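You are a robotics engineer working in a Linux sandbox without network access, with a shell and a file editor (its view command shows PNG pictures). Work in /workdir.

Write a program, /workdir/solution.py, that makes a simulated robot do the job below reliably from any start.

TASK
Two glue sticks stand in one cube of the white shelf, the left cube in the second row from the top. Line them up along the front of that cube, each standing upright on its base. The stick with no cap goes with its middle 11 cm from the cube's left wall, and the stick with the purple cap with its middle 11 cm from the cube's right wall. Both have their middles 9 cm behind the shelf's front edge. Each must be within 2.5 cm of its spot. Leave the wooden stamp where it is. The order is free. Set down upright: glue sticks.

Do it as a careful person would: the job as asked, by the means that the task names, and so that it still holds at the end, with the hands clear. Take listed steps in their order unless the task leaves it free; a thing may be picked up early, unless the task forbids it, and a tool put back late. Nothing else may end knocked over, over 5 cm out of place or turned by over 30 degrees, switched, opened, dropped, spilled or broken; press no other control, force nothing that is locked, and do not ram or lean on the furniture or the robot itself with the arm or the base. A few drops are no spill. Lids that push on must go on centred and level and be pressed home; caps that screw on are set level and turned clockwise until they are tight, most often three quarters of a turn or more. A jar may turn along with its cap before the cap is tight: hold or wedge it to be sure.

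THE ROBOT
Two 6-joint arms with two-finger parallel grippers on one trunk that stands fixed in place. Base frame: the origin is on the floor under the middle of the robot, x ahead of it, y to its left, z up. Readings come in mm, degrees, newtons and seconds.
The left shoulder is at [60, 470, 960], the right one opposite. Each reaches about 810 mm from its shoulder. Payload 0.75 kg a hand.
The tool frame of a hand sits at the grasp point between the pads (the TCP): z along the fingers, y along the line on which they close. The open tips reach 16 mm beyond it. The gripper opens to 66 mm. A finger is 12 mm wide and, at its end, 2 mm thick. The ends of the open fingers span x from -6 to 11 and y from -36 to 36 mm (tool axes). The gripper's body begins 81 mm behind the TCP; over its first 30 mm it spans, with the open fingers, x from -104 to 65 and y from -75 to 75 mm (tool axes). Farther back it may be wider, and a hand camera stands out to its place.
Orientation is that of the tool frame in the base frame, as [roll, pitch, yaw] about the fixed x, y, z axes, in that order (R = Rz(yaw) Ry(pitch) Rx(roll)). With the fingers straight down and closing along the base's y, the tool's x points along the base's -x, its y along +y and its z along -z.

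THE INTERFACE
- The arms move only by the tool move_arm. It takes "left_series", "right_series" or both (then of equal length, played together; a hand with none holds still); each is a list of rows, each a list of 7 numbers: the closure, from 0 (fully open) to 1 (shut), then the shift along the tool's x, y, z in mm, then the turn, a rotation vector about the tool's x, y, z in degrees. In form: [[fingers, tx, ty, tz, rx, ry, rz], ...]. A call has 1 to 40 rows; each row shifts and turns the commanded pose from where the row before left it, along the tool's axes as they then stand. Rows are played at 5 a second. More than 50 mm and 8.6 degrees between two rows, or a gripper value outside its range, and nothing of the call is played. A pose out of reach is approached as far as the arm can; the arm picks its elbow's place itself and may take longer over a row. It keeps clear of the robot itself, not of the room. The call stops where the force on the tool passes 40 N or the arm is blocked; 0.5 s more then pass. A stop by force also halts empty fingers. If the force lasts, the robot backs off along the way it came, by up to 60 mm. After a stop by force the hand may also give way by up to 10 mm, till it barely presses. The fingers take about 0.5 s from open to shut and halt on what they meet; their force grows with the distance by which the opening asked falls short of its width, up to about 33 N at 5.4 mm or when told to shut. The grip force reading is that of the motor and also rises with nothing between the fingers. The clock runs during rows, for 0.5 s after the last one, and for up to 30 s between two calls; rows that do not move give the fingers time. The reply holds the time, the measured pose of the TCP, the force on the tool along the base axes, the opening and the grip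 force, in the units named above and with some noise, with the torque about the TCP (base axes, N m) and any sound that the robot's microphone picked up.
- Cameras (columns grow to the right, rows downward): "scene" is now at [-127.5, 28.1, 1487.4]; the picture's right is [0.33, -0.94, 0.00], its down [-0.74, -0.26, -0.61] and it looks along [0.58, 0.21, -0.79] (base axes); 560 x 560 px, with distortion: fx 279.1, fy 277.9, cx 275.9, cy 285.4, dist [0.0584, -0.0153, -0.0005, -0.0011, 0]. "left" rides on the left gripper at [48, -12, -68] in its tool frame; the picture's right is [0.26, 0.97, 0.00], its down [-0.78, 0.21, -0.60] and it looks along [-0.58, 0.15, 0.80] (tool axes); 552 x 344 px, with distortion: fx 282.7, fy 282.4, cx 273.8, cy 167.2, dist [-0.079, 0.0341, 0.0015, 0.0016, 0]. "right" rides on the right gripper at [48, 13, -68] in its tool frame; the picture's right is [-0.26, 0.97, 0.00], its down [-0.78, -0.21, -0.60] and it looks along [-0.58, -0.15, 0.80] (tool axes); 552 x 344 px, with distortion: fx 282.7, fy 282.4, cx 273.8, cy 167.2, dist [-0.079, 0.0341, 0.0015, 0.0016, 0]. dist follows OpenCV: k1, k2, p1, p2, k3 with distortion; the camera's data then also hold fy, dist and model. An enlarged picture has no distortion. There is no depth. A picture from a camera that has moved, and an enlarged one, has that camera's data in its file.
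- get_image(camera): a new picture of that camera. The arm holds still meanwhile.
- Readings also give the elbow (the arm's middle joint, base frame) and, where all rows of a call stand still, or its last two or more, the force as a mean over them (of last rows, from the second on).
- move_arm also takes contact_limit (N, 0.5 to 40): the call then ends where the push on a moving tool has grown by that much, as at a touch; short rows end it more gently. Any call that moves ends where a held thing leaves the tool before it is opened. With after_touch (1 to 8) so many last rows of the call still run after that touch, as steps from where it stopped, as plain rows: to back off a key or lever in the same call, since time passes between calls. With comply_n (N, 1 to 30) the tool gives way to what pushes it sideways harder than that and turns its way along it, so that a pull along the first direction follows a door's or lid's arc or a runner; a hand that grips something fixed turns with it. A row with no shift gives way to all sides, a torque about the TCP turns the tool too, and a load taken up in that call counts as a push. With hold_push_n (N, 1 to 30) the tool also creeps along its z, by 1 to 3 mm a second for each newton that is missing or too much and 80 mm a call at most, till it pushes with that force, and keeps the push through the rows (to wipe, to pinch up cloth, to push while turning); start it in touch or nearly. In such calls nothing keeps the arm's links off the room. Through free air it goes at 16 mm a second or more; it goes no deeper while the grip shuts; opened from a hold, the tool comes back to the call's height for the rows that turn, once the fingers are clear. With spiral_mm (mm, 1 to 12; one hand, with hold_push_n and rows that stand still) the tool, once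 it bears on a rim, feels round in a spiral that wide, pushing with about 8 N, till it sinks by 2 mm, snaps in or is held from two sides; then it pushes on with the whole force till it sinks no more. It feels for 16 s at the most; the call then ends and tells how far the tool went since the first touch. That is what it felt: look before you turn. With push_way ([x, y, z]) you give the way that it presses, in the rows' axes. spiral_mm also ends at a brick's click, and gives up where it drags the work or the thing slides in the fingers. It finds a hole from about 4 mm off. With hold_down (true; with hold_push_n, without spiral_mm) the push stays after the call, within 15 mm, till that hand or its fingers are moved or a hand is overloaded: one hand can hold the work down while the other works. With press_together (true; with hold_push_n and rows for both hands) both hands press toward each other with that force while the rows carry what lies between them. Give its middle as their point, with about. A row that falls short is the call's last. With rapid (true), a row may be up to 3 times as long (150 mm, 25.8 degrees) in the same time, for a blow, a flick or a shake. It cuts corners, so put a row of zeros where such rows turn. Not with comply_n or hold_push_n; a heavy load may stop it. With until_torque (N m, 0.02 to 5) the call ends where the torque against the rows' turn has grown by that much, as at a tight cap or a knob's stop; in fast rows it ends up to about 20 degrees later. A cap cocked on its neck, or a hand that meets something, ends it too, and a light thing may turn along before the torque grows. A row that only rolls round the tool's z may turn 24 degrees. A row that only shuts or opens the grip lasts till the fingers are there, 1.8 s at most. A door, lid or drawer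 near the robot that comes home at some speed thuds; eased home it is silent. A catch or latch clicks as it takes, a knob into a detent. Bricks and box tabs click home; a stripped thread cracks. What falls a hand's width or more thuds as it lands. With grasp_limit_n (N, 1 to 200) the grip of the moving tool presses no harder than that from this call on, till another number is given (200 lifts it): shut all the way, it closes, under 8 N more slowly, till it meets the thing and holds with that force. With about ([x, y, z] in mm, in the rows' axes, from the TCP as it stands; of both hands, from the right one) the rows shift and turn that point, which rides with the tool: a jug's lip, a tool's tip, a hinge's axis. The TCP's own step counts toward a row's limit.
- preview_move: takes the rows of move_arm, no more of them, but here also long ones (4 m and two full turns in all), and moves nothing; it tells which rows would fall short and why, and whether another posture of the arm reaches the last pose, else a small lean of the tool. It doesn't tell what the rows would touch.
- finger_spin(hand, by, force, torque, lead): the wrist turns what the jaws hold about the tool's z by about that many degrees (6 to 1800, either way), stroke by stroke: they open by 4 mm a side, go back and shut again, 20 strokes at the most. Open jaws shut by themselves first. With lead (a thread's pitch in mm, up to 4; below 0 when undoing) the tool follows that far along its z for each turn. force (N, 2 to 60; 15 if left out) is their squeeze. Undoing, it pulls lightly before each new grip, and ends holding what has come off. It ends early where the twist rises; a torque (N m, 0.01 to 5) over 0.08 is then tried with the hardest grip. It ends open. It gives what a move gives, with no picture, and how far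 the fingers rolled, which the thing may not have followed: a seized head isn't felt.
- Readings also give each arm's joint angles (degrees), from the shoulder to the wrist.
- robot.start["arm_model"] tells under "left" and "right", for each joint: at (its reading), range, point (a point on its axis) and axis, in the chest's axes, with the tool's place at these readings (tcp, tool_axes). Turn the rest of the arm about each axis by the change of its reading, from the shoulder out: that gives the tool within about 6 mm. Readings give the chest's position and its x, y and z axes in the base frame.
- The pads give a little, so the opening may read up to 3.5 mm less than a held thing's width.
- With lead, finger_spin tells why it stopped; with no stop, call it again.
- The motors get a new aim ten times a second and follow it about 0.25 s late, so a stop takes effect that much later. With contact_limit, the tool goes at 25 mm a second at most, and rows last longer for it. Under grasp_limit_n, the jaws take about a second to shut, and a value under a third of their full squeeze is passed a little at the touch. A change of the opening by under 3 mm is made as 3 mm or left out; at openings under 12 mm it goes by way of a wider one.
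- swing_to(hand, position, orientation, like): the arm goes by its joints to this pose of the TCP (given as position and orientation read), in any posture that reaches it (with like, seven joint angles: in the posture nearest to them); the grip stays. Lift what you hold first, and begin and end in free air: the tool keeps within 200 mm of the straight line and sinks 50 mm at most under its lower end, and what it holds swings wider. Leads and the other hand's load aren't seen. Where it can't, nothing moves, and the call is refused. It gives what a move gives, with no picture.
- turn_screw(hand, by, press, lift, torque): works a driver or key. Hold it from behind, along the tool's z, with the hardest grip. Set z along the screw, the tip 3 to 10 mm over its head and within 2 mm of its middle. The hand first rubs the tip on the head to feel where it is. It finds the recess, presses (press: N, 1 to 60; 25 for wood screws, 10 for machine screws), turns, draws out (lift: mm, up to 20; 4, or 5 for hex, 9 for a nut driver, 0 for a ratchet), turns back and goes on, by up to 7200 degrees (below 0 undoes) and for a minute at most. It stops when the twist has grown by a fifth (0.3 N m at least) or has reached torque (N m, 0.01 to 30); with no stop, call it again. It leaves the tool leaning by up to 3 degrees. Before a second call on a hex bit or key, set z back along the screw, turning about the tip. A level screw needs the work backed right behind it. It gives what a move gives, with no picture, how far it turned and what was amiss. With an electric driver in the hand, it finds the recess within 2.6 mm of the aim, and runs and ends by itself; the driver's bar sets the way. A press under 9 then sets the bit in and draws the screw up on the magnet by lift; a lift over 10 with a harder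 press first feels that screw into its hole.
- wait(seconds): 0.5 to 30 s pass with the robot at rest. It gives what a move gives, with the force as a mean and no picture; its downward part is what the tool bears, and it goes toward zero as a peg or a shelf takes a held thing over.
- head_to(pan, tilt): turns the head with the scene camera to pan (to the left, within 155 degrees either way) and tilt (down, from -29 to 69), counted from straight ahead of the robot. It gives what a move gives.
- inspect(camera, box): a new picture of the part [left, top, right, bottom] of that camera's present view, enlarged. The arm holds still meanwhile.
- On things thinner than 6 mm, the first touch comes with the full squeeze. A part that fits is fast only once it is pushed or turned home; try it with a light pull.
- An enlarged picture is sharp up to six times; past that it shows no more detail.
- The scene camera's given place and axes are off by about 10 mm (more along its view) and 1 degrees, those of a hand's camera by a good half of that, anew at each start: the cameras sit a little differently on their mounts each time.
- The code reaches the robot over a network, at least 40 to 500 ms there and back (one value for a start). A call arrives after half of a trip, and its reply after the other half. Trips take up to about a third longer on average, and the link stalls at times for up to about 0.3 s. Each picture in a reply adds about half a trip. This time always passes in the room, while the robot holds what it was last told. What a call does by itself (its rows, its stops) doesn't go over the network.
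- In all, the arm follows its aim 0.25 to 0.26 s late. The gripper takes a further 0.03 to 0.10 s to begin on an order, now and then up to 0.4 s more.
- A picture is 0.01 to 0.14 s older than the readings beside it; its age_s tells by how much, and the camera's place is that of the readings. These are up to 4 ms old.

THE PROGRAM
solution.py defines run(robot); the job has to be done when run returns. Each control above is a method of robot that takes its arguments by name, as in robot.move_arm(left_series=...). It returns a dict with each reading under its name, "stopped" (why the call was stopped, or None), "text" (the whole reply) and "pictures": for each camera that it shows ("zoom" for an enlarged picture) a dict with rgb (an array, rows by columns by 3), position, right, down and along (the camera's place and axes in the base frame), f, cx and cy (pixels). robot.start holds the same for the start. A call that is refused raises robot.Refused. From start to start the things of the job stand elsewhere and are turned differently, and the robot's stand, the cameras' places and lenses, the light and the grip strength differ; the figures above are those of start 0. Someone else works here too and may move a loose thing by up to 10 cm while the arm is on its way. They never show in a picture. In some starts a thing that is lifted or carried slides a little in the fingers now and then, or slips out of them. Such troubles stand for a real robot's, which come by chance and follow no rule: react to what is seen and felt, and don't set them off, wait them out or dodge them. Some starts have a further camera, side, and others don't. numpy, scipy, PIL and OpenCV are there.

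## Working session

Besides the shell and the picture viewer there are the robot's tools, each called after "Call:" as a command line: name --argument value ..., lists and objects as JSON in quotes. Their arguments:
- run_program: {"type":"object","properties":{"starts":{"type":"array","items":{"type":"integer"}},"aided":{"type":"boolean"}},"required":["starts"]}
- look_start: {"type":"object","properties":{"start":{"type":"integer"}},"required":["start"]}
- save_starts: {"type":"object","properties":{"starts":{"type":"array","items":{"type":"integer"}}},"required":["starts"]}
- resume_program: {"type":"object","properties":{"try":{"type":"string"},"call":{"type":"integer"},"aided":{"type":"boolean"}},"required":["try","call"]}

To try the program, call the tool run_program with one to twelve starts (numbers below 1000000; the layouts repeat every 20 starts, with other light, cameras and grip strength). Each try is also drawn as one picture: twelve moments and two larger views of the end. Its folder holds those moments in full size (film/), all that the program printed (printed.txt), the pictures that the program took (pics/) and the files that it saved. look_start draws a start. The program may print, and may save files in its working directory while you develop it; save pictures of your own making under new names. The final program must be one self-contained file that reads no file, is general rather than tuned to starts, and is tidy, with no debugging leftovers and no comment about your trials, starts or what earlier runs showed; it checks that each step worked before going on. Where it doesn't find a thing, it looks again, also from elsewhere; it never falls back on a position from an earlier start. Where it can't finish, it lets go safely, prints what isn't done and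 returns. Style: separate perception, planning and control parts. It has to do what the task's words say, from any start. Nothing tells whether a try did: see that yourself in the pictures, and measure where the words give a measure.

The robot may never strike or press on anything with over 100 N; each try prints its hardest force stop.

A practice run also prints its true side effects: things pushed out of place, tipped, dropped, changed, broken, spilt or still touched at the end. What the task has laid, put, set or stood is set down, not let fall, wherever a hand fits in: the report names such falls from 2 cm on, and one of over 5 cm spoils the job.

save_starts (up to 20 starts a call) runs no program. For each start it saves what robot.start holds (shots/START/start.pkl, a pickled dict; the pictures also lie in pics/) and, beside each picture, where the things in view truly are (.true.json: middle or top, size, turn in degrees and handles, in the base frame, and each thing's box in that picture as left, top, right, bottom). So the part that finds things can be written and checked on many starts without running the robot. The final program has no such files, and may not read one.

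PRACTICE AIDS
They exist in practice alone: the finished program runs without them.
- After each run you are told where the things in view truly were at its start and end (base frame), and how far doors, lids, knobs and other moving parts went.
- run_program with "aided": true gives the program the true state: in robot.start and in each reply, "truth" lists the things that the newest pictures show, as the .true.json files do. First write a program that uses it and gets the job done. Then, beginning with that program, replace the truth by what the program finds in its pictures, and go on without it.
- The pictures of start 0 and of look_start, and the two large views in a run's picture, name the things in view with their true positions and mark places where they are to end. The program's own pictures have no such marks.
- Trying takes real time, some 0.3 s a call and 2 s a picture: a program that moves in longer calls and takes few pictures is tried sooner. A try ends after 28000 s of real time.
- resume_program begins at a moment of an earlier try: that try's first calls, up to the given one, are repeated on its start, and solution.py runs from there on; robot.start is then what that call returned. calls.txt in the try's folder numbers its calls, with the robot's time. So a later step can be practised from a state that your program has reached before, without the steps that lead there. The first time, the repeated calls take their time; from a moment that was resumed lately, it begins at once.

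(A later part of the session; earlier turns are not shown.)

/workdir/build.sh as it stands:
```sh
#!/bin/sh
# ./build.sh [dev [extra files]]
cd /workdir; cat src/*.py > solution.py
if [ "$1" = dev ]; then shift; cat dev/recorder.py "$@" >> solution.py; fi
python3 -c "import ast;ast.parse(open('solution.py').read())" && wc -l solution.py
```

```bash
cd /workdir && python3 dev/summ.py 023; ./build.sh; md5sum solution.py
```

```text
023_start60 cube 361 128 s346 e9 L65ocs e15 L57o 
  #16 l o(211,-23)>(90,59) c0.01 o50 h10 p45 aim[-3  1  1] aim[-3  2  1] w17.7 ih(1 0.4 0 t0)g20 
   !! #39 carry RAISED Setback('(injected) the thing left the tool') e10 L64cs L61os(LYING) 
  a148  #50 l o(189,-45)>(90,59) c0.50 o50 h-25 p38 
   !! #59 aim RAISED Setback('the glue stick with no cap is not where it was') L62ocs(LYING) 
  a147  #67 l o(188,-46)>(90,59) c0.62 o50 h-18 p52 aim[-1  3  0] aim[-2  3  0] w18.0 ih(1 -0.3 -2 t0)g19 ih(1 -0.1 -2 t0)g24 ih(1 0.0 -2 t0)g1 L64ocs 
  #139 l c(239,-102)>(90,-59) c0.12 o50 h-20 p31 aim[-3  1  1] aim[-4  2  1] w17.4 ih(1 0.1 0 t0)g18 ih(7 0.2 0 t7)g23 ih(7 0.2 0 t7)g23 ih(7 0.3 0 t7)g21 ih(7 0.3 0 t7)g2 e10 L64ocs
023_start62 cube 292 -76 s328 e9 L71ocs L58oc 
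  #16 r o(168,14)>(90,59) c0.02 o50 h-0 p37 aim[-6  1 -1] aim[-7  2  0] w17.7 ih(1 -0.3 1 t0)g17 
   !! #37 carry RAISED Setback('(injected) the thing left the tool') e19 L68ocs(LYING) 
  a-151  #46 r o(130,98)>(90,59) c0.61 o50 h36 p45 aim[-6  2 -1] 
   !! #69 aim RAISED Setback('the glue stick with no cap is not where it was') L68ocs(LYING) 
  a-80  #80 r o(1,46)>(90,59) c0.70 o66.0 h73 p45 aim[-6 -2 -3] aim[-6 -2 -2] w18.0 ih(-1 -0.2 -3 t0)g18 ih(-1 -0.1 -3 t0)g19 ih(-1 0.0 -3 t0)g-0 L68ocs 
  #136 r c(155,-101)>(90,-59) c0.05 o50 h-30 p37 aim[-3  1  0] aim[-4  1  0] w17.4 ih(2 0.0 1 t0)g20 ih(2 0.2 1 t0)g20 ih(2 0.3 2 t0)g-0 L69ocs
023_start67 cube 352 -70 s365 e12 e12 L58ocs L60cs 
  #16 r c(158,-101)>(90,-59) c0.03 o50 h-30 p37 aim[ 0 -2  1] aim[ 0 -2  1] w17.4 ih(2 -0.1 -0 t0)g18 
   !! #39 carry RAISED Setback('(injected) the thing left the tool') L57ocs(LYING) 
  #47 r o(121,136)>(90,59) c0.13 o36 h40 p31 aim[-2 -4  0] aim[-2 -4  1] w17.7 ih(1 -0.4 2 t0)g21 ih(1 -0.5 2 t0)g20 ih(1 -0.4 2 t0)g1 L60ocs(LYING) 
  a136  #89 r c(50,-132)>(90,-59) c0.46 o50 h-44 p45 aim[ 1 -3 -2] aim[ 0 -2  0] w18.0 ih(1 -0.7 -0 t0)g20 ih(2 -1.1 -1 t0)g18 ih(2 -1.1 -1 t0)g-2 L62ocs
1347 solution.py
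b37e2952aafd45d8149b2b6808e0c01d  solution.py
```

```bash
cd /workdir && md5sum solution.py keep/final_v6.py && wc -l solution.py && python3 -c "import ast;ast.parse(open('solution.py').read());print('ok')"
```

```text
b37e2952aafd45d8149b2b6808e0c01d  solution.py
b37e2952aafd45d8149b2b6808e0c01d  keep/final_v6.py
1347 solution.py
ok
```

Call:
run_program --starts '[100,101,102,103,92,94,96,97,98,99]'

```text
start 100: the program ran to its end; ended at 148 s after 105 calls; force stops 0; side effects: none; picture: runs/024_start100/film.png
truly, at the start (base frame, mm): glue stick middle [556.0, 104.0, 784.0], turned -10.0 degrees; second left craft shelf cube top [539.0, 128.0, 743.0], turned -90.0 degrees; glue stick middle [583.0, 27.0, 784.0], turned -90.0 degrees; tall glass middle [467.0, 192.0, 1170.0], turned -84.0 degrees; art brush middle [475.0, 173.0, 1222.0], turned -67.0 degrees; art brush middle [480.0, 207.0, 1220.0], turned 11.0 degrees; art brush middle [485.0, 180.0, 1222.0], turned -35.0 degrees; art brush middle [489.0, 197.0, 1222.0], turned 13.0 degrees; construction paper middle [475.0, -235.0, 744.0], its own corners [[414.0, -112.0, 744.0], [385.0, -340.0, 744.0], [536.0, -358.0, 744.0], [564.0, -130.0, 744.0]], 100% lying open; construction paper middle [468.0, -230.0, 744.0], its own corners [[390.0, -117.0, 744.0], [394.0, -346.0, 744.0], [546.0, -343.0, 744.0], [542.0, -114.0, 744.0]], 100% lying open; construction paper middle [461.0, -225.0, 743.0], its own corners [[393.0, -105.0, 743.0], [377.0, -334.0, 743.0], [529.0, -344.0, 743.0], [545.0, -116.0, 743.0]], 100% lying open; construction paper middle [454.0, -220.0, 743.0], its own corners [[372.0, -110.0, 743.0], [384.0, -338.0, 743.0], [536.0, -331.0, 743.0], [524.0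, -102.0, 743.0]], 100% lying open; glue middle [556.0, 104.0, 811.0], slid to 8.0 (shut 0.0, open 20.0); food box middle [439.0, -227.0, 1126.0], turned -90.0 degrees; lid middle [439.0, -227.0, 1155.0], turned -90.0 degrees; glue cap middle [583.0, 27.0, 813.0], turned -90.0 degrees
truly, at the end (base frame, mm): glue stick middle [441.0, 184.0, 784.0], turned -10.0 degrees; second left craft shelf cube top [539.0, 128.0, 743.0], turned -90.0 degrees; glue stick middle [439.0, 67.0, 784.0], turned -80.0 degrees; food box middle [439.0, -227.0, 1126.0], turned -90.0 degrees; lid middle [439.0, -227.0, 1155.0], turned -90.0 degrees; glue middle [441.0, 184.0, 811.0], slid to 8.0 (shut 0.0, open 20.0); tall glass middle [467.0, 192.0, 1170.0], turned -84.0 degrees; glue stick knob middle [441.0, 184.0, 747.0], turned to 720.0 degrees (shut 0.0, open 1800.0); glue cap middle [439.0, 67.0, 813.0], turned -80.0 degrees; construction paper middle [454.0, -220.0, 743.0], its own corners [[372.0, -110.0, 743.0], [384.0, -338.0, 743.0], [536.0, -331.0, 743.0], [524.0, -102.0, 743.0]], 100% lying open; construction paper middle [461.0, -225.0, 743.0], its own corners [[393.0, -105.0, 743.0], [377.0, -334.0, 743.0], [529.0, -344.0, 743.0], [545.0, -116.0, 743.0]], 100% lying open; art brush middle [480.0, 207.0, 1220.0], turned 11.0 degrees; art brush middle [475.0, 173.0, 1222.0], turned -67.0 degrees; construction paper middle [468.0, -230.0, 744.0], its own corners [[390.0, -117.0, 744.0], [394.0, -346.0, 744.0], [546.0, -343.0, 744.0], [542.0, -114.0, 744.0]], 100% lying open; art brush middle [489.0, 197.0, 1222.0], turned 13.0 degrees; construction paper middle [475.0, -235.0, 744.0], its own corners [[414.0, -112.0, 744.0], [385.0, -340.0, 744.0], [536.0, -358.0, 744.0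], [564.0, -130.0, 744.0]], 100% lying open
truly, parts that move: glue slides from 0 (shut) to 20 (open) mm: 8 at the start, 8 to 8 on the way, 8 at the end; glue stick knob turns from 0 (shut) to 1800 (open) degrees: 720 at the start, 720 to 720 on the way, 720 at the end; glue stick knob turns from 0 (shut) to 1800 (open) degrees: 720 at the start, 720 to 720 on the way, 720 at the end; glue stick knob turns from 0 (shut) to 1800 (open) degrees: -0 at the start, -0 to -0 on the way, 0 at the end; glue stick knob turns from 0 (shut) to 1800 (open) degrees: 720 at the start, 720 to 720 on the way, 720 at the end; glue stick knob turns from 0 (shut) to 1800 (open) degrees: 720 at the start, 720 to 720 on the way, 720 at the end; glue stick knob turns from 0 (shut) to 1800 (open) degrees: 720 at the start, 720 to 720 on the way, 720 at the end; glue stick knob turns from 0 (shut) to 1800 (open) degrees: 720 at the start, 720 to 720 on the way, 720 at the end
Both glue sticks stand on their spots.

start 101: the program ran to its end; ended at 140 s after 102 calls; force stops 0; side effects: none; picture: runs/024_start101/film.png
truly, at the start (base frame, mm): glue stick middle [586.0, -18.0, 784.0], turned -147.0 degrees; second left craft shelf cube top [539.0, -123.0, 743.0], turned -90.0 degrees; glue stick middle [505.0, -223.0, 784.0], turned -90.0 degrees; tall glass middle [467.0, -58.0, 1170.0], turned -84.0 degrees; glue cap middle [505.0, -223.0, 813.0], turned -90.0 degrees; glue stick knob middle [505.0, -223.0, 747.0], turned to -0.0 degrees (shut 0.0, open 1800.0); glue middle [586.0, -18.0, 811.0], slid to 8.0 (shut 0.0, open 20.0); star stamp middle [605.0, -123.0, 756.0], turned -90.0 degrees; construction paper middle [454.0, -470.0, 743.0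], its own corners [[372.0, -360.0, 743.0], [384.0, -588.0, 743.0], [536.0, -581.0, 743.0], [524.0, -352.0, 743.0]], 100% lying open; construction paper middle [461.0, -475.0, 743.0], its own corners [[393.0, -355.0, 743.0], [377.0, -584.0, 743.0], [529.0, -595.0, 743.0], [545.0, -366.0, 743.0]], 100% lying open; construction paper middle [468.0, -480.0, 744.0], its own corners [[390.0, -367.0, 744.0], [394.0, -596.0, 744.0], [546.0, -593.0, 744.0], [542.0, -364.0, 744.0]], 100% lying open; construction paper middle [475.0, -485.0, 744.0], its own corners [[414.0, -362.0, 744.0], [385.0, -590.0, 744.0], [536.0, -608.0, 744.0], [564.0, -380.0, 744.0]], 100% lying open; glue stick knob middle [586.0, -18.0, 747.0], turned to 720.0 degrees (shut 0.0, open 1800.0)
truly, at the end (base frame, mm): glue stick middle [440.0, -63.0, 784.0], turned -167.0 degrees; second left craft shelf cube top [539.0, -123.0, 743.0], turned -90.0 degrees; glue stick middle [441.0, -183.0, 784.0], turned -92.0 degrees; glue cap middle [441.0, -183.0, 813.0], turned -92.0 degrees; glue stick knob middle [441.0, -183.0, 747.0], turned to -0.0 degrees (shut 0.0, open 1800.0); glue middle [440.0, -63.0, 811.0], slid to 8.0 (shut 0.0, open 20.0); tall glass middle [467.0, -58.0, 1170.0], turned -84.0 degrees; glue stick knob middle [440.0, -63.0, 747.0], turned to 719.9 degrees (shut 0.0, open 1800.0)
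truly, parts that move: glue stick knob turns from 0 (shut) to 1800 (open) degrees: -0 at the start, -0 to -0 on the way, -0 at the end; glue slides from 0 (shut) to 20 (open) mm: 8 at the start, 8 to 8 on the way, 8 at the end; glue stick knob turns from 0 (shut) to 1800 (open) degrees: 720 at the start, 720 to 720 on the way, 720 at the end; glue stick knob turns from 0 (shut) to 1800 (open) degrees: -0 at the start, -0 to -0 on the way, -0 at the end; glue stick knob turns from 0 (shut) to 1800 (open) degrees: 0 at the start, 0 to 0 on the way, 0 at the end; glue stick knob turns from 0 (shut) to 1800 (open) degrees: 0 at the start, 0 to 0 on the way, 0 at the end; glue stick knob turns from 0 (shut) to 1800 (open) degrees: 0 at the start, 0 to 0 on the way, 0 at the end; glue stick knob turns from 0 (shut) to 1800 (open) degrees: 0 at the start, 0 to 0 on the way, 0 at the end
Both glue sticks stand on their spots.

start 102: the program ran to its end; ended at 147 s after 103 calls; force stops 0; side effects: none; picture: runs/024_start102/film.png
truly, at the start (base frame, mm): glue stick middle [462.0, -57.0, 784.0], turned -165.0 degrees; second left craft shelf cube top [489.0, -73.0, 743.0], turned -90.0 degrees; glue stick middle [450.0, -173.0, 784.0], turned -90.0 degrees; tall glass middle [417.0, -8.0, 1170.0], turned -84.0 degrees; glue cap middle [450.0, -173.0, 813.0], turned -90.0 degrees; art brush middle [425.0, -28.0, 1222.0], turned -67.0 degrees; art brush middle [435.0, -20.0, 1222.0], turned -35.0 degrees; food box middle [389.0, -428.0, 1126.0], turned -90.0 degrees; art brush middle [430.0, 7.0, 1220.0], turned 11.0 degrees; glue middle [462.0, -57.0, 811.0], slid to 8.0 (shut 0.0, open 20.0); art brush middle [439.0, -3.0, 1222.0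], turned 13.0 degrees; lid middle [389.0, -428.0, 1155.0], turned -90.0 degrees; glue stick knob middle [450.0, -173.0, 747.0], turned to -0.0 degrees (shut 0.0, open 1800.0); glue stick knob middle [462.0, -57.0, 747.0], turned to 720.0 degrees (shut 0.0, open 1800.0); ball of yarn middle [545.0, -427.0, 1135.0], turned -89.0 degrees; star stamp middle [550.0, -73.0, 756.0], turned -90.0 degrees
truly, at the end (base frame, mm): glue stick middle [390.0, -11.0, 784.0], turned -154.0 degrees; second left craft shelf cube top [489.0, -73.0, 743.0], turned -90.0 degrees; glue stick middle [390.0, -129.0, 784.0], turned -80.0 degrees; food box middle [389.0, -428.0, 1126.0], turned -90.0 degrees; lid middle [389.0, -428.0, 1155.0], turned -90.0 degrees; glue cap middle [390.0, -129.0, 813.0], turned -80.0 degrees; glue stick knob middle [390.0, -129.0, 747.0], turned to 0.0 degrees (shut 0.0, open 1800.0); construction paper middle [404.0, -420.0, 743.0], its own corners [[322.0, -310.0, 743.0], [334.0, -538.0, 743.0], [486.0, -531.0, 743.0], [474.0, -302.0, 743.0]], 100% lying open; construction paper middle [411.0, -425.0, 743.0], its own corners [[343.0, -305.0, 743.0], [327.0, -534.0, 743.0], [479.0, -545.0, 743.0], [495.0, -316.0, 743.0]], 100% lying open; construction paper middle [418.0, -430.0, 744.0], its own corners [[340.0, -317.0, 744.0], [344.0, -546.0, 744.0], [496.0, -543.0, 744.0], [492.0, -314.0, 744.0]], 100% lying open; glue middle [390.0, -11.0, 811.0], slid to 8.0 (shut 0.0, open 20.0); construction paper middle [425.0, -435.0, 744.0], its own corners [[364.0, -312.0, 744.0], [335.0, -540.0, 744.0], [486.0, -558.0, 744.0], [514.0, -330.0, 744.0]], 100% lying open; tall glass middle [417.0, -8.0, 1170.0], turned -84.0 degrees; glue stick knob middle [390.0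, -11.0, 747.0], turned to 719.8 degrees (shut 0.0, open 1800.0); art brush middle [425.0, -28.0, 1222.0], turned -67.0 degrees; ball of yarn middle [545.0, -427.0, 1135.0], turned -89.0 degrees
truly, parts that move: glue slides from 0 (shut) to 20 (open) mm: 8 at the start, 8 to 8 on the way, 8 at the end; glue stick knob turns from 0 (shut) to 1800 (open) degrees: -0 at the start, -0 to -0 on the way, -0 at the end; glue stick knob turns from 0 (shut) to 1800 (open) degrees: 720 at the start, 720 to 720 on the way, 720 at the end; glue stick knob turns from 0 (shut) to 1800 (open) degrees: -0 at the start, -0 to -0 on the way, -0 at the end; glue stick knob turns from 0 (shut) to 1800 (open) degrees: 720 at the start, 720 to 720 on the way, 720 at the end; glue stick knob turns from 0 (shut) to 1800 (open) degrees: 720 at the start, 720 to 720 on the way, 720 at the end; glue stick knob turns from 0 (shut) to 1800 (open) degrees: 720 at the start, 720 to 720 on the way, 720 at the end; glue stick knob turns from 0 (shut) to 1800 (open) degrees: 720 at the start, 720 to 720 on the way, 720 at the end
Both glue sticks stand on their spots.

start 103: the program ran to its end; ended at 181 s after 109 calls; force stops 0; side effects: none; picture: runs/024_start103/film.png
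truly, at the start (base frame, mm): glue stick middle [548.0, 55.0, 784.0], turned -12.0 degrees; second left craft shelf cube top [539.0, -73.0, 743.0], turned -90.0 degrees; glue stick middle [539.0, -204.0, 784.0], turned -90.0 degrees; tall glass middle [467.0, -8.0, 1170.0], turned -84.0 degrees; glue cap middle [539.0, -204.0, 813.0], turned -90.0 degrees; glue stick knob middle [539.0, -204.0, 747.0], turned to -0.0 degrees (shut 0.0, open 1800.0); glue middle [548.0, 55.0, 811.0], slid to 8.0 (shut 0.0, open 20.0); construction paper middle [454.0, -420.0, 743.0], its own corners [[372.0, -310.0, 743.0], [384.0, -538.0, 743.0], [536.0, -531.0, 743.0], [524.0, -302.0, 743.0]], 100% lying open; construction paper middle [461.0, -425.0, 743.0], its own corners [[393.0, -305.0, 743.0], [377.0, -534.0, 743.0], [529.0, -545.0, 743.0], [545.0, -316.0, 743.0]], 100% lying open; construction paper middle [468.0, -430.0, 744.0], its own corners [[390.0, -317.0, 744.0], [394.0, -546.0, 744.0], [546.0, -543.0, 744.0], [542.0, -314.0, 744.0]], 100% lying open; construction paper middle [475.0, -435.0, 744.0], its own corners [[414.0, -312.0, 744.0], [385.0, -540.0, 744.0], [536.0, -558.0, 744.0], [564.0, -330.0, 744.0]], 100% lying open; glue stick knob middle [548.0, 55.0, 747.0], turned to 720.0 degrees (shut 0.0, open 1800.0); star stamp middle [639.0, -104.0, 756.0], turned -90.0 degrees
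truly, at the end (base frame, mm): glue stick middle [438.0, -15.0, 784.0], turned -32.0 degrees; second left craft shelf cube top [539.0, -73.0, 743.0], turned -90.0 degrees; glue stick middle [438.0, -134.0, 784.0], turned -80.0 degrees; glue cap middle [438.0, -134.0, 813.0], turned -80.0 degrees; glue stick knob middle [438.0, -134.0, 747.0], turned to 0.0 degrees (shut 0.0, open 1800.0); construction paper middle [454.0, -420.0, 743.0], its own corners [[372.0, -310.0, 743.0], [384.0, -538.0, 743.0], [536.0, -531.0, 743.0], [524.0, -302.0, 743.0]], 100% lying open; glue middle [438.0, -15.0, 811.0], slid to 8.0 (shut 0.0, open 20.0); construction paper middle [461.0, -425.0, 743.0], its own corners [[393.0, -305.0, 743.0], [377.0, -534.0, 743.0], [529.0, -545.0, 743.0], [545.0, -316.0, 743.0]], 100% lying open; construction paper middle [468.0, -430.0, 744.0], its own corners [[390.0, -317.0, 744.0], [394.0, -546.0, 744.0], [546.0, -543.0, 744.0], [542.0, -314.0, 744.0]], 100% lying open
truly, parts that move: glue stick knob turns from 0 (shut) to 1800 (open) degrees: -0 at the start, -0 to -0 on the way, -0 at the end; glue slides from 0 (shut) to 20 (open) mm: 8 at the start, 8 to 8 on the way, 8 at the end; glue stick knob turns from 0 (shut) to 1800 (open) degrees: 720 at the start, 720 to 720 on the way, 720 at the end; glue stick knob turns from 0 (shut) to 1800 (open) degrees: -0 at the start, -0 to -0 on the way, 0 at the end; glue stick knob turns from 0 (shut) to 1800 (open) degrees: -0 at the start, -0 to -0 on the way, -0 at the end; glue stick knob turns from 0 (shut) to 1800 (open) degrees: 0 at the start, 0 to 0 on the way, 0 at the end; glue stick knob turns from 0 (shut) to 1800 (open) degrees: 0 at the start, 0 to 0 on the way, 0 at the end; glue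 stick knob turns from 0 (shut) to 1800 (open) degrees: 0 at the start, 0 to 0 on the way, 0 at the end
Both glue sticks stand on their spots.

start 92: the program ran to its end; ended at 143 s after 99 calls; force stops 0; side effects: none; picture: runs/024_start92/film.png
truly, at the start (base frame, mm): glue stick middle [460.0, -109.0, 784.0], turned 145.0 degrees; second left craft shelf cube top [539.0, -73.0, 743.0], turned -90.0 degrees; glue stick middle [498.0, -173.0, 784.0], turned -90.0 degrees; glue middle [460.0, -109.0, 811.0], slid to 8.0 (shut 0.0, open 20.0); glue stick knob middle [460.0, -109.0, 747.0], turned to 720.0 degrees (shut 0.0, open 1800.0); tall glass middle [467.0, -8.0, 1170.0], turned -84.0 degrees; glue cap middle [498.0, -173.0, 813.0], turned -90.0 degrees; glue stick knob middle [498.0, -173.0, 747.0], turned to -0.0 degrees (shut 0.0, open 1800.0); star stamp middle [598.0, -73.0, 756.0], turned -90.0 degrees; construction paper middle [454.0, -420.0, 743.0], its own corners [[372.0, -310.0, 743.0], [384.0, -538.0, 743.0], [536.0, -531.0, 743.0], [524.0, -302.0, 743.0]], 100% lying open; construction paper middle [461.0, -425.0, 743.0], its own corners [[393.0, -305.0, 743.0], [377.0, -534.0, 743.0], [529.0, -545.0, 743.0], [545.0, -316.0, 743.0]], 100% lying open; construction paper middle [468.0, -430.0, 744.0], its own corners [[390.0, -317.0, 744.0], [394.0, -546.0, 744.0], [546.0, -543.0, 744.0], [542.0, -314.0, 744.0]], 100% lying open; construction paper middle [475.0, -435.0, 744.0], its own corners [[414.0, -312.0, 744.0], [385.0, -540.0, 744.0], [536.0, -558.0, 744.0], [564.0, -330.0, 744.0]], 100% lying open
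truly, at the end (base frame, mm): glue stick middle [439.0, -15.0, 784.0], turned 145.0 degrees; second left craft shelf cube top [539.0, -73.0, 743.0], turned -90.0 degrees; glue stick middle [440.0, -135.0, 784.0], turned -79.0 degrees; glue cap middle [440.0, -135.0, 813.0], turned -79.0 degrees; glue stick knob middle [440.0, -135.0, 747.0], turned to -0.0 degrees (shut 0.0, open 1800.0); construction paper middle [454.0, -420.0, 743.0], its own corners [[372.0, -310.0, 743.0], [384.0, -538.0, 743.0], [536.0, -531.0, 743.0], [524.0, -302.0, 743.0]], 100% lying open; construction paper middle [461.0, -425.0, 743.0], its own corners [[393.0, -305.0, 743.0], [377.0, -534.0, 743.0], [529.0, -545.0, 743.0], [545.0, -316.0, 743.0]], 100% lying open; glue middle [439.0, -15.0, 811.0], slid to 8.0 (shut 0.0, open 20.0); construction paper middle [468.0, -430.0, 744.0], its own corners [[390.0, -317.0, 744.0], [394.0, -546.0, 744.0], [546.0, -543.0, 744.0], [542.0, -314.0, 744.0]], 100% lying open; construction paper middle [475.0, -435.0, 744.0], its own corners [[414.0, -312.0, 744.0], [385.0, -540.0, 744.0], [536.0, -558.0, 744.0], [564.0, -330.0, 744.0]], 100% lying open
truly, parts that move: glue slides from 0 (shut) to 20 (open) mm: 8 at the start, 8 to 8 on the way, 8 at the end; glue stick knob turns from 0 (shut) to 1800 (open) degrees: 720 at the start, 720 to 720 on the way, 720 at the end; glue stick knob turns from 0 (shut) to 1800 (open) degrees: -0 at the start, -0 to -0 on the way, -0 at the end; glue stick knob turns from 0 (shut) to 1800 (open) degrees: 720 at the start, 720 to 720 on the way, 720 at the end; glue stick knob turns from 0 (shut) to 1800 (open) degrees: 720 at the start, 720 to 720 on the way, 720 at the end; glue stick knob turns from 0 (shut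) to 1800 (open) degrees: 720 at the start, 720 to 720 on the way, 720 at the end; glue stick knob turns from 0 (shut) to 1800 (open) degrees: 720 at the start, 720 to 720 on the way, 720 at the end; glue stick knob turns from 0 (shut) to 1800 (open) degrees: 720 at the start, 720 to 720 on the way, 720 at the end
Both glue sticks stand on their spots.

start 94: the simulator could not run this start; take another

start 96: the program ran to its end; ended at 170 s after 111 calls; force stops 0; side effects: none; picture: runs/024_start96/film.png
truly, at the start (base frame, mm): glue stick middle [492.0, 80.0, 784.0], turned 128.0 degrees; second left craft shelf cube top [589.0, -73.0, 743.0], turned -90.0 degrees; glue stick middle [404.0, -173.0, 784.0], turned -90.0 degrees; glue cap middle [404.0, -173.0, 813.0], turned -90.0 degrees; glue stick knob middle [404.0, -173.0, 747.0], turned to -0.0 degrees (shut 0.0, open 1800.0); star stamp middle [504.0, -73.0, 756.0], turned -90.0 degrees; tall glass middle [517.0, -8.0, 1170.0], turned -84.0 degrees; glue middle [492.0, 80.0, 811.0], slid to 8.0 (shut 0.0, open 20.0); food box middle [489.0, -428.0, 1126.0], turned -90.0 degrees; glue stick knob middle [492.0, 80.0, 747.0], turned to 720.0 degrees (shut 0.0, open 1800.0); lid middle [489.0, -428.0, 1155.0], turned -90.0 degrees; construction paper middle [504.0, -420.0, 743.0], its own corners [[422.0, -310.0, 743.0], [434.0, -538.0, 743.0], [586.0, -531.0, 743.0], [574.0, -302.0, 743.0]], 100% lying open; construction paper middle [511.0, -425.0, 743.0], its own corners [[443.0, -305.0, 743.0], [427.0, -534.0, 743.0], [579.0, -545.0, 743.0], [595.0, -316.0, 743.0]], 100% lying open
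truly, at the end (base frame, mm): glue stick middle [490.0, -11.0, 784.0], turned 65.0 degrees; second left craft shelf cube top [589.0, -73.0, 743.0], turned -90.0 degrees; glue stick middle [491.0, -130.0, 784.0], turned -80.0 degrees; food box middle [489.0, -428.0, 1126.0], turned -90.0 degrees; lid middle [489.0, -428.0, 1155.0], turned -90.0 degrees; glue cap middle [491.0, -130.0, 813.0], turned -80.0 degrees; glue stick knob middle [491.0, -130.0, 747.0], turned to 0.0 degrees (shut 0.0, open 1800.0)
truly, parts that move: glue stick knob turns from 0 (shut) to 1800 (open) degrees: -0 at the start, -0 to -0 on the way, -0 at the end; glue slides from 0 (shut) to 20 (open) mm: 8 at the start, 8 to 8 on the way, 8 at the end; glue stick knob turns from 0 (shut) to 1800 (open) degrees: 720 at the start, 720 to 720 on the way, 720 at the end; glue stick knob turns from 0 (shut) to 1800 (open) degrees: -0 at the start, -0 to -0 on the way, 0 at the end; glue stick knob turns from 0 (shut) to 1800 (open) degrees: 720 at the start, 720 to 720 on the way, 720 at the end; glue stick knob turns from 0 (shut) to 1800 (open) degrees: 720 at the start, 720 to 720 on the way, 720 at the end; glue stick knob turns from 0 (shut) to 1800 (open) degrees: 720 at the start, 720 to 720 on the way, 720 at the end; glue stick knob turns from 0 (shut) to 1800 (open) degrees: 720 at the start, 720 to 720 on the way, 720 at the end
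Both glue sticks stand on their spots.

start 97: the program ran to its end; ended at 158 s after 115 calls; force stops 0; side effects: none; picture: runs/024_start97/film.png
truly, at the start (base frame, mm): glue stick middle [519.0, -100.0, 784.0], turned -22.0 degrees; second left craft shelf cube top [539.0, -73.0, 743.0], turned -90.0 degrees; glue stick middle [502.0, -173.0, 784.0], turned -90.0 degrees; tall glass middle [467.0, -8.0, 1170.0], turned -84.0 degrees; glue cap middle [502.0, -173.0, 813.0], turned -90.0 degrees; food box middle [439.0, -428.0, 1126.0], turned -90.0 degrees; lid middle [439.0, -428.0, 1155.0], turned -90.0 degrees; glue middle [519.0, -100.0, 811.0], slid to 8.0 (shut 0.0, open 20.0); art brush middle [475.0, -28.0, 1222.0], turned -67.0 degrees; art brush middle [485.0, -20.0, 1222.0], turned -35.0 degrees; glue stick knob middle [502.0, -173.0, 747.0], turned to -0.0 degrees (shut 0.0, open 1800.0); art brush middle [480.0, 7.0, 1220.0], turned 11.0 degrees; art brush middle [489.0, -3.0, 1222.0], turned 13.0 degrees; glue stick knob middle [519.0, -100.0, 747.0], turned to 720.0 degrees (shut 0.0, open 1800.0); construction paper middle [454.0, -420.0, 743.0], its own corners [[372.0, -310.0, 743.0], [384.0, -538.0, 743.0], [536.0, -531.0, 743.0], [524.0, -302.0, 743.0]], 100% lying open; construction paper middle [461.0, -425.0, 743.0], its own corners [[393.0, -305.0, 743.0], [377.0, -534.0, 743.0], [529.0, -545.0, 743.0], [545.0, -316.0, 743.0]], 100% lying open
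truly, at the end (base frame, mm): glue stick middle [437.0, -13.0, 784.0], turned -2.0 degrees; second left craft shelf cube top [539.0, -73.0, 743.0], turned -90.0 degrees; glue stick middle [437.0, -128.0, 784.0], turned -70.0 degrees; food box middle [439.0, -428.0, 1126.0], turned -90.0 degrees; glue cap middle [437.0, -128.0, 813.0], turned -70.0 degrees; lid middle [439.0, -428.0, 1155.0], turned -90.0 degrees; glue stick knob middle [437.0, -128.0, 747.0], turned to 0.0 degrees (shut 0.0, open 1800.0); glue middle [437.0, -13.0, 811.0], slid to 8.0 (shut 0.0, open 20.0); construction paper middle [454.0, -420.0, 743.0], its own corners [[372.0, -310.0, 743.0], [384.0, -538.0, 743.0], [536.0, -531.0, 743.0], [524.0, -302.0, 743.0]], 100% lying open; construction paper middle [461.0, -425.0, 743.0], its own corners [[393.0, -305.0, 743.0], [377.0, -534.0, 743.0], [529.0, -545.0, 743.0], [545.0, -316.0, 743.0]], 100% lying open
truly, parts that move: glue slides from 0 (shut) to 20 (open) mm: 8 at the start, 8 to 8 on the way, 8 at the end; glue stick knob turns from 0 (shut) to 1800 (open) degrees: -0 at the start, -0 to -0 on the way, -0 at the end; glue stick knob turns from 0 (shut) to 1800 (open) degrees: 720 at the start, 720 to 720 on the way, 720 at the end; glue stick knob turns from 0 (shut) to 1800 (open) degrees: 720 at the start, 720 to 720 on the way, 720 at the end; glue stick knob turns from 0 (shut) to 1800 (open) degrees: 720 at the start, 720 to 720 on the way, 720 at the end; glue stick knob turns from 0 (shut) to 1800 (open) degrees: 720 at the start, 720 to 720 on the way, 720 at the end; glue stick knob turns from 0 (shut) to 1800 (open) degrees: 720 at the start, 720 to 720 on the way, 720 at the end; glue stick knob turns from 0 (shut) to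 1800 (open) degrees: 720 at the start, 720 to 720 on the way, 720 at the end
Both glue sticks stand on their spots.

start 98: the program ran to its end; ended at 148 s after 106 calls; force stops 0; side effects: none; picture: runs/024_start98/film.png
truly, at the start (base frame, mm): glue stick middle [533.0, -34.0, 784.0], turned -120.0 degrees; second left craft shelf cube top [539.0, -73.0, 743.0], turned -90.0 degrees; glue stick middle [602.0, -173.0, 784.0], turned -90.0 degrees; glue middle [533.0, -34.0, 811.0], slid to 8.0 (shut 0.0, open 20.0); tall glass middle [467.0, -8.0, 1170.0], turned -84.0 degrees; glue stick knob middle [533.0, -34.0, 747.0], turned to 720.0 degrees (shut 0.0, open 1800.0); glue cap middle [602.0, -173.0, 813.0], turned -90.0 degrees; construction paper middle [454.0, -420.0, 743.0], its own corners [[372.0, -310.0, 743.0], [384.0, -538.0, 743.0], [536.0, -531.0, 743.0], [524.0, -302.0, 743.0]], 100% lying open; construction paper middle [461.0, -425.0, 743.0], its own corners [[393.0, -305.0, 743.0], [377.0, -534.0, 743.0], [529.0, -545.0, 743.0], [545.0, -316.0, 743.0]], 100% lying open; construction paper middle [468.0, -430.0, 744.0], its own corners [[390.0, -317.0, 744.0], [394.0, -546.0, 744.0], [546.0, -543.0, 744.0], [542.0, -314.0, 744.0]], 100% lying open; construction paper middle [475.0, -435.0, 744.0], its own corners [[414.0, -312.0, 744.0], [385.0, -540.0, 744.0], [536.0, -558.0, 744.0], [564.0, -330.0, 744.0]], 100% lying open; glue stick knob middle [602.0, -173.0, 747.0], turned to -0.0 degrees (shut 0.0, open 1800.0)
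truly, at the end (base frame, mm): glue stick middle [438.0, -15.0, 784.0], turned -119.0 degrees; second left craft shelf cube top [539.0, -73.0, 743.0], turned -90.0 degrees; glue stick middle [438.0, -132.0, 784.0], turned -81.0 degrees; glue cap middle [438.0, -132.0, 813.0], turned -81.0 degrees; glue stick knob middle [438.0, -132.0, 747.0], turned to 0.0 degrees (shut 0.0, open 1800.0); construction paper middle [454.0, -420.0, 743.0], its own corners [[372.0, -310.0, 743.0], [384.0, -538.0, 743.0], [536.0, -531.0, 743.0], [524.0, -302.0, 743.0]], 100% lying open; construction paper middle [461.0, -425.0, 743.0], its own corners [[393.0, -305.0, 743.0], [377.0, -534.0, 743.0], [529.0, -545.0, 743.0], [545.0, -316.0, 743.0]], 100% lying open; glue middle [438.0, -15.0, 811.0], slid to 8.0 (shut 0.0, open 20.0); construction paper middle [468.0, -430.0, 744.0], its own corners [[390.0, -317.0, 744.0], [394.0, -546.0, 744.0], [546.0, -543.0, 744.0], [542.0, -314.0, 744.0]], 100% lying open; construction paper middle [475.0, -435.0, 744.0], its own corners [[414.0, -312.0, 744.0], [385.0, -540.0, 744.0], [536.0, -558.0, 744.0], [564.0, -330.0, 744.0]], 100% lying open
truly, parts that move: glue slides from 0 (shut) to 20 (open) mm: 8 at the start, 8 to 8 on the way, 8 at the end; glue stick knob turns from 0 (shut) to 1800 (open) degrees: 720 at the start, 720 to 720 on the way, 720 at the end; glue stick knob turns from 0 (shut) to 1800 (open) degrees: -0 at the start, -0 to -0 on the way, -0 at the end; glue stick knob turns from 0 (shut) to 1800 (open) degrees: 720 at the start, 0 to 720 on the way, 0 at the end; glue stick knob turns from 0 (shut) to 1800 (open) degrees: 720 at the start, 720 to 720 on the way, 720 at the end; glue stick knob turns from 0 (shut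) to 1800 (open) degrees: 720 at the start, 720 to 720 on the way, 720 at the end; glue stick knob turns from 0 (shut) to 1800 (open) degrees: 720 at the start, 720 to 720 on the way, 720 at the end; glue stick knob turns from 0 (shut) to 1800 (open) degrees: 720 at the start, 720 to 720 on the way, 720 at the end
Both glue sticks stand on their spots.

start 99: the program ran to its end; ended at 150 s after 102 calls; force stops 0; side effects: none; picture: runs/024_start99/film.png
truly, at the start (base frame, mm): glue stick middle [503.0, -9.0, 784.0], turned 43.0 degrees; second left craft shelf cube top [489.0, -22.0, 743.0], turned -90.0 degrees; glue stick middle [447.0, -123.0, 784.0], turned -90.0 degrees; glue cap middle [447.0, -123.0, 813.0], turned -90.0 degrees; glue stick knob middle [447.0, -123.0, 747.0], turned to -0.0 degrees (shut 0.0, open 1800.0); glue middle [503.0, -9.0, 811.0], slid to 8.0 (shut 0.0, open 20.0); glue stick knob middle [503.0, -9.0, 747.0], turned to 720.0 degrees (shut 0.0, open 1800.0); construction paper middle [404.0, -370.0, 743.0], its own corners [[322.0, -260.0, 743.0], [334.0, -488.0, 743.0], [486.0, -481.0, 743.0], [474.0, -252.0, 743.0]], 100% lying open; tall glass middle [417.0, 42.0, 1170.0], turned -84.0 degrees; construction paper middle [411.0, -375.0, 743.0], its own corners [[343.0, -255.0, 743.0], [327.0, -484.0, 743.0], [479.0, -494.0, 743.0], [495.0, -266.0, 743.0]], 100% lying open; construction paper middle [418.0, -380.0, 744.0], its own corners [[340.0, -267.0, 744.0], [344.0, -496.0, 744.0], [496.0, -493.0, 744.0], [492.0, -264.0, 744.0]], 100% lying open; construction paper middle [425.0, -385.0, 744.0], its own corners [[364.0, -262.0, 744.0], [335.0, -490.0, 744.0], [486.0, -508.0, 744.0],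 [514.0, -280.0, 744.0]], 100% lying open; star stamp middle [547.0, -23.0, 756.0], turned -90.0 degrees
truly, at the end (base frame, mm): glue stick middle [388.0, 38.0, 784.0], turned 53.0 degrees; second left craft shelf cube top [489.0, -22.0, 743.0], turned -90.0 degrees; glue stick middle [388.0, -80.0, 784.0], turned -80.0 degrees; glue cap middle [388.0, -80.0, 813.0], turned -80.0 degrees; construction paper middle [404.0, -370.0, 743.0], its own corners [[322.0, -260.0, 743.0], [334.0, -488.0, 743.0], [486.0, -481.0, 743.0], [474.0, -252.0, 743.0]], 100% lying open; glue middle [388.0, 38.0, 811.0], slid to 8.0 (shut 0.0, open 20.0); tall glass middle [417.0, 42.0, 1170.0], turned -84.0 degrees; construction paper middle [411.0, -375.0, 743.0], its own corners [[343.0, -255.0, 743.0], [327.0, -484.0, 743.0], [479.0, -494.0, 743.0], [495.0, -266.0, 743.0]], 100% lying open; construction paper middle [418.0, -380.0, 744.0], its own corners [[340.0, -267.0, 744.0], [344.0, -496.0, 744.0], [496.0, -493.0, 744.0], [492.0, -264.0, 744.0]], 100% lying open; construction paper middle [425.0, -385.0, 744.0], its own corners [[364.0, -262.0, 744.0], [335.0, -490.0, 744.0], [486.0, -508.0, 744.0], [514.0, -280.0, 744.0]], 100% lying open; glue stick knob middle [388.0, -80.0, 747.0], turned to 0.3 degrees (shut 0.0, open 1800.0); glue stick knob middle [388.0, 38.0, 747.0], turned to 719.9 degrees (shut 0.0, open 1800.0)
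truly, parts that move: glue stick knob turns from 0 (shut) to 1800 (open) degrees: -0 at the start, -0 to -0 on the way, 0 at the end; glue slides from 0 (shut) to 20 (open) mm: 8 at the start, 8 to 8 on the way, 8 at the end; glue stick knob turns from 0 (shut) to 1800 (open) degrees: 720 at the start, 720 to 720 on the way, 720 at the end; glue stick knob turns from 0 (shut) to 1800 (open) degrees: -0 at the start, -0 to -0 on the way, -0 at the end; glue stick knob turns from 0 (shut) to 1800 (open) degrees: 720 at the start, 720 to 720 on the way, 720 at the end; glue stick knob turns from 0 (shut) to 1800 (open) degrees: 720 at the start, 720 to 720 on the way, 720 at the end; glue stick knob turns from 0 (shut) to 1800 (open) degrees: 720 at the start, 720 to 720 on the way, 720 at the end; glue stick knob turns from 0 (shut) to 1800 (open) degrees: 720 at the start, 720 to 720 on the way, 720 at the end
Both glue sticks stand on their spots.
```

Call:
run_program --starts '[114]'

```text
start 114: the program ran to its end; ended at 164 s after 108 calls; force stops 0; side effects: none; picture: runs/025_start114/film.png
truly, at the start (base frame, mm): glue stick middle [472.0, 2.0, 784.0], turned -1.0 degrees; second left craft shelf cube top [539.0, -123.0, 743.0], turned -90.0 degrees; glue stick middle [367.0, -223.0, 784.0], turned -90.0 degrees; glue cap middle [367.0, -223.0, 813.0], turned -90.0 degrees; glue middle [472.0, 2.0, 811.0], slid to 8.0 (shut 0.0, open 20.0); glue stick knob middle [367.0, -223.0, 747.0], turned to -0.0 degrees (shut 0.0, open 1800.0); star stamp middle [467.0, -123.0, 756.0], turned -90.0 degrees; tall glass middle [467.0, -58.0, 1170.0], turned -84.0 degrees; food box middle [439.0, -478.0, 1126.0], turned -90.0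 degrees; art brush middle [475.0, -78.0, 1222.0], turned -67.0 degrees; lid middle [439.0, -478.0, 1155.0], turned -90.0 degrees; art brush middle [485.0, -70.0, 1222.0], turned -35.0 degrees; construction paper middle [454.0, -470.0, 743.0], its own corners [[372.0, -360.0, 743.0], [384.0, -588.0, 743.0], [536.0, -581.0, 743.0], [524.0, -352.0, 743.0]], 100% lying open; construction paper middle [461.0, -475.0, 743.0], its own corners [[393.0, -355.0, 743.0], [377.0, -584.0, 743.0], [529.0, -595.0, 743.0], [545.0, -366.0, 743.0]], 100% lying open; construction paper middle [468.0, -480.0, 744.0], its own corners [[390.0, -367.0, 744.0], [394.0, -596.0, 744.0], [546.0, -593.0, 744.0], [542.0, -364.0, 744.0]], 100% lying open; construction paper middle [475.0, -485.0, 744.0], its own corners [[414.0, -362.0, 744.0], [385.0, -590.0, 744.0], [536.0, -608.0, 744.0], [564.0, -380.0, 744.0]], 100% lying open
truly, at the end (base frame, mm): glue stick middle [434.0, -64.0, 784.0], turned -40.0 degrees; second left craft shelf cube top [539.0, -123.0, 743.0], turned -90.0 degrees; glue stick middle [436.0, -179.0, 784.0], turned -80.0 degrees; glue cap middle [436.0, -179.0, 813.0], turned -80.0 degrees; food box middle [439.0, -478.0, 1126.0], turned -90.0 degrees; glue stick knob middle [436.0, -179.0, 747.0], turned to 0.0 degrees (shut 0.0, open 1800.0); glue middle [434.0, -64.0, 811.0], slid to 8.0 (shut 0.0, open 20.0); lid middle [439.0, -478.0, 1155.0], turned -90.0 degrees; tall glass middle [467.0, -58.0, 1170.0], turned -84.0 degrees; star stamp middle [467.0, -123.0, 756.0], turned -90.0 degrees; glue stick knob middle [434.0, -64.0, 747.0], turned to 720.1 degrees (shut 0.0, open 1800.0)
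truly, parts that move: glue slides from 0 (shut) to 20 (open) mm: 8 at the start, 8 to 8 on the way, 8 at the end; glue stick knob turns from 0 (shut) to 1800 (open) degrees: -0 at the start, -0 to -0 on the way, 0 at the end; glue stick knob turns from 0 (shut) to 1800 (open) degrees: -0 at the start, -0 to -0 on the way, -0 at the end; glue stick knob turns from 0 (shut) to 1800 (open) degrees: 720 at the start, 720 to 720 on the way, 720 at the end; glue stick knob turns from 0 (shut) to 1800 (open) degrees: 720 at the start, 720 to 720 on the way, 720 at the end; glue stick knob turns from 0 (shut) to 1800 (open) degrees: 720 at the start, 720 to 720 on the way, 720 at the end; glue stick knob turns from 0 (shut) to 1800 (open) degrees: 720 at the start, 720 to 720 on the way, 720 at the end; glue stick knob turns from 0 (shut) to 1800 (open) degrees: 720 at the start, 720 to 720 on the way, 720 at the end
Both glue sticks stand on their spots.
```

View /workdir/runs/024_start96/film.png

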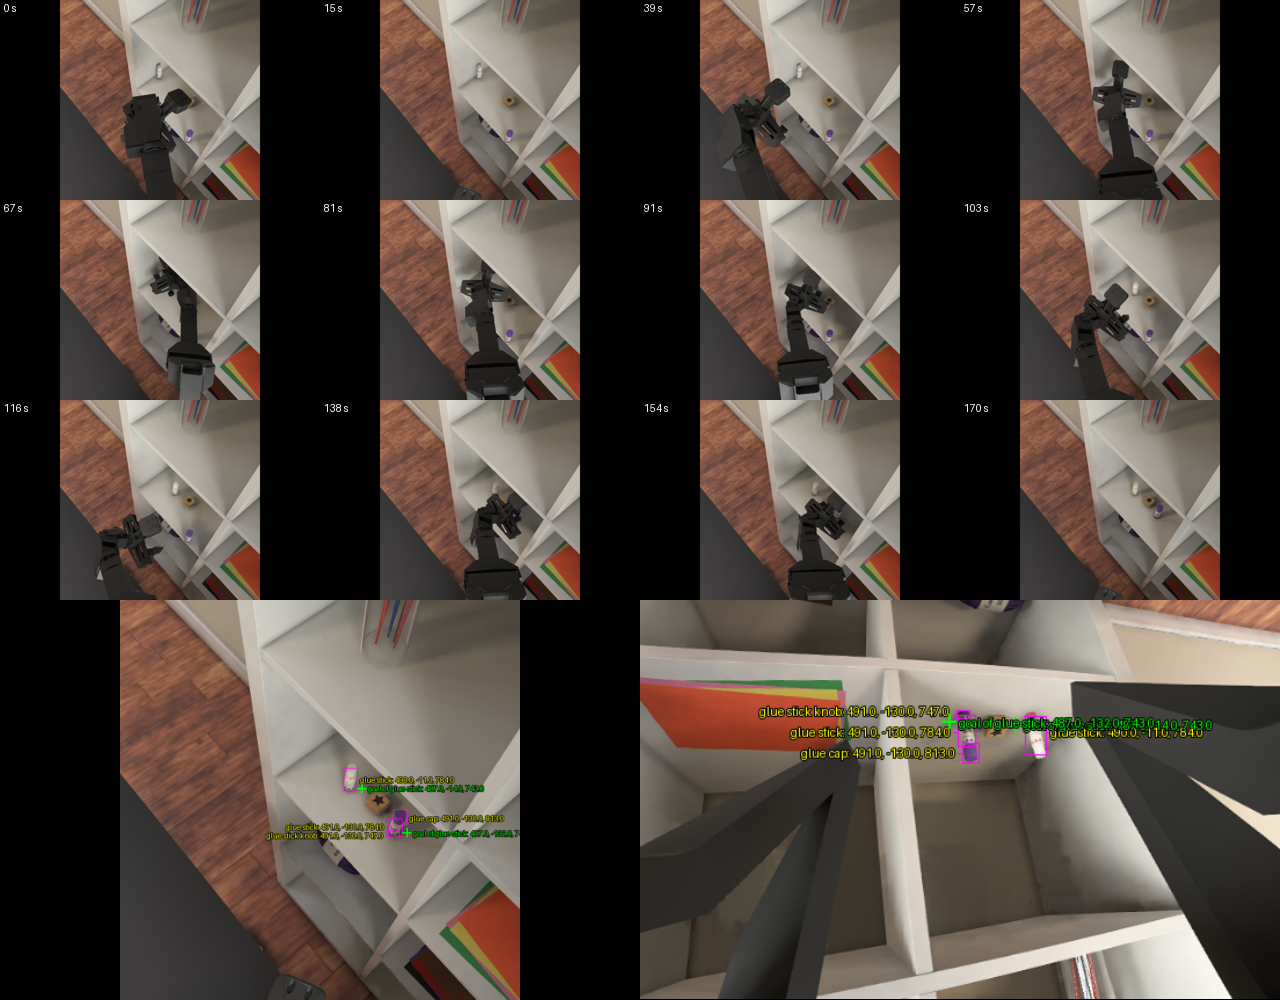

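```bash
cd /workdir && md5sum solution.py keep/final_v6.py && grep -nE "open\(|truth|pickle|imwrite|imread|np\.(save|load)" solution.py; grep -nE "^(import|from) " solution.py; tail -qn1 runs/024_start*/printed.txt runs/025_start114/printed.txt | sort | uniq -c
```

```text
b37e2952aafd45d8149b2b6808e0c01d  solution.py
b37e2952aafd45d8149b2b6808e0c01d  keep/final_v6.py
6:from contextlib import suppress
7:from dataclasses import dataclass, replace
8:from functools import cached_property
9:from itertools import product
10:from operator import itemgetter
12:import cv2
13:import numpy as np
14:from scipy.ndimage import gaussian_filter1d
15:from scipy.optimize import least_squares
16:from scipy.spatial.transform import Rotation
17:from scipy.special import expit
     10 Both glue sticks stand on their spots.
```

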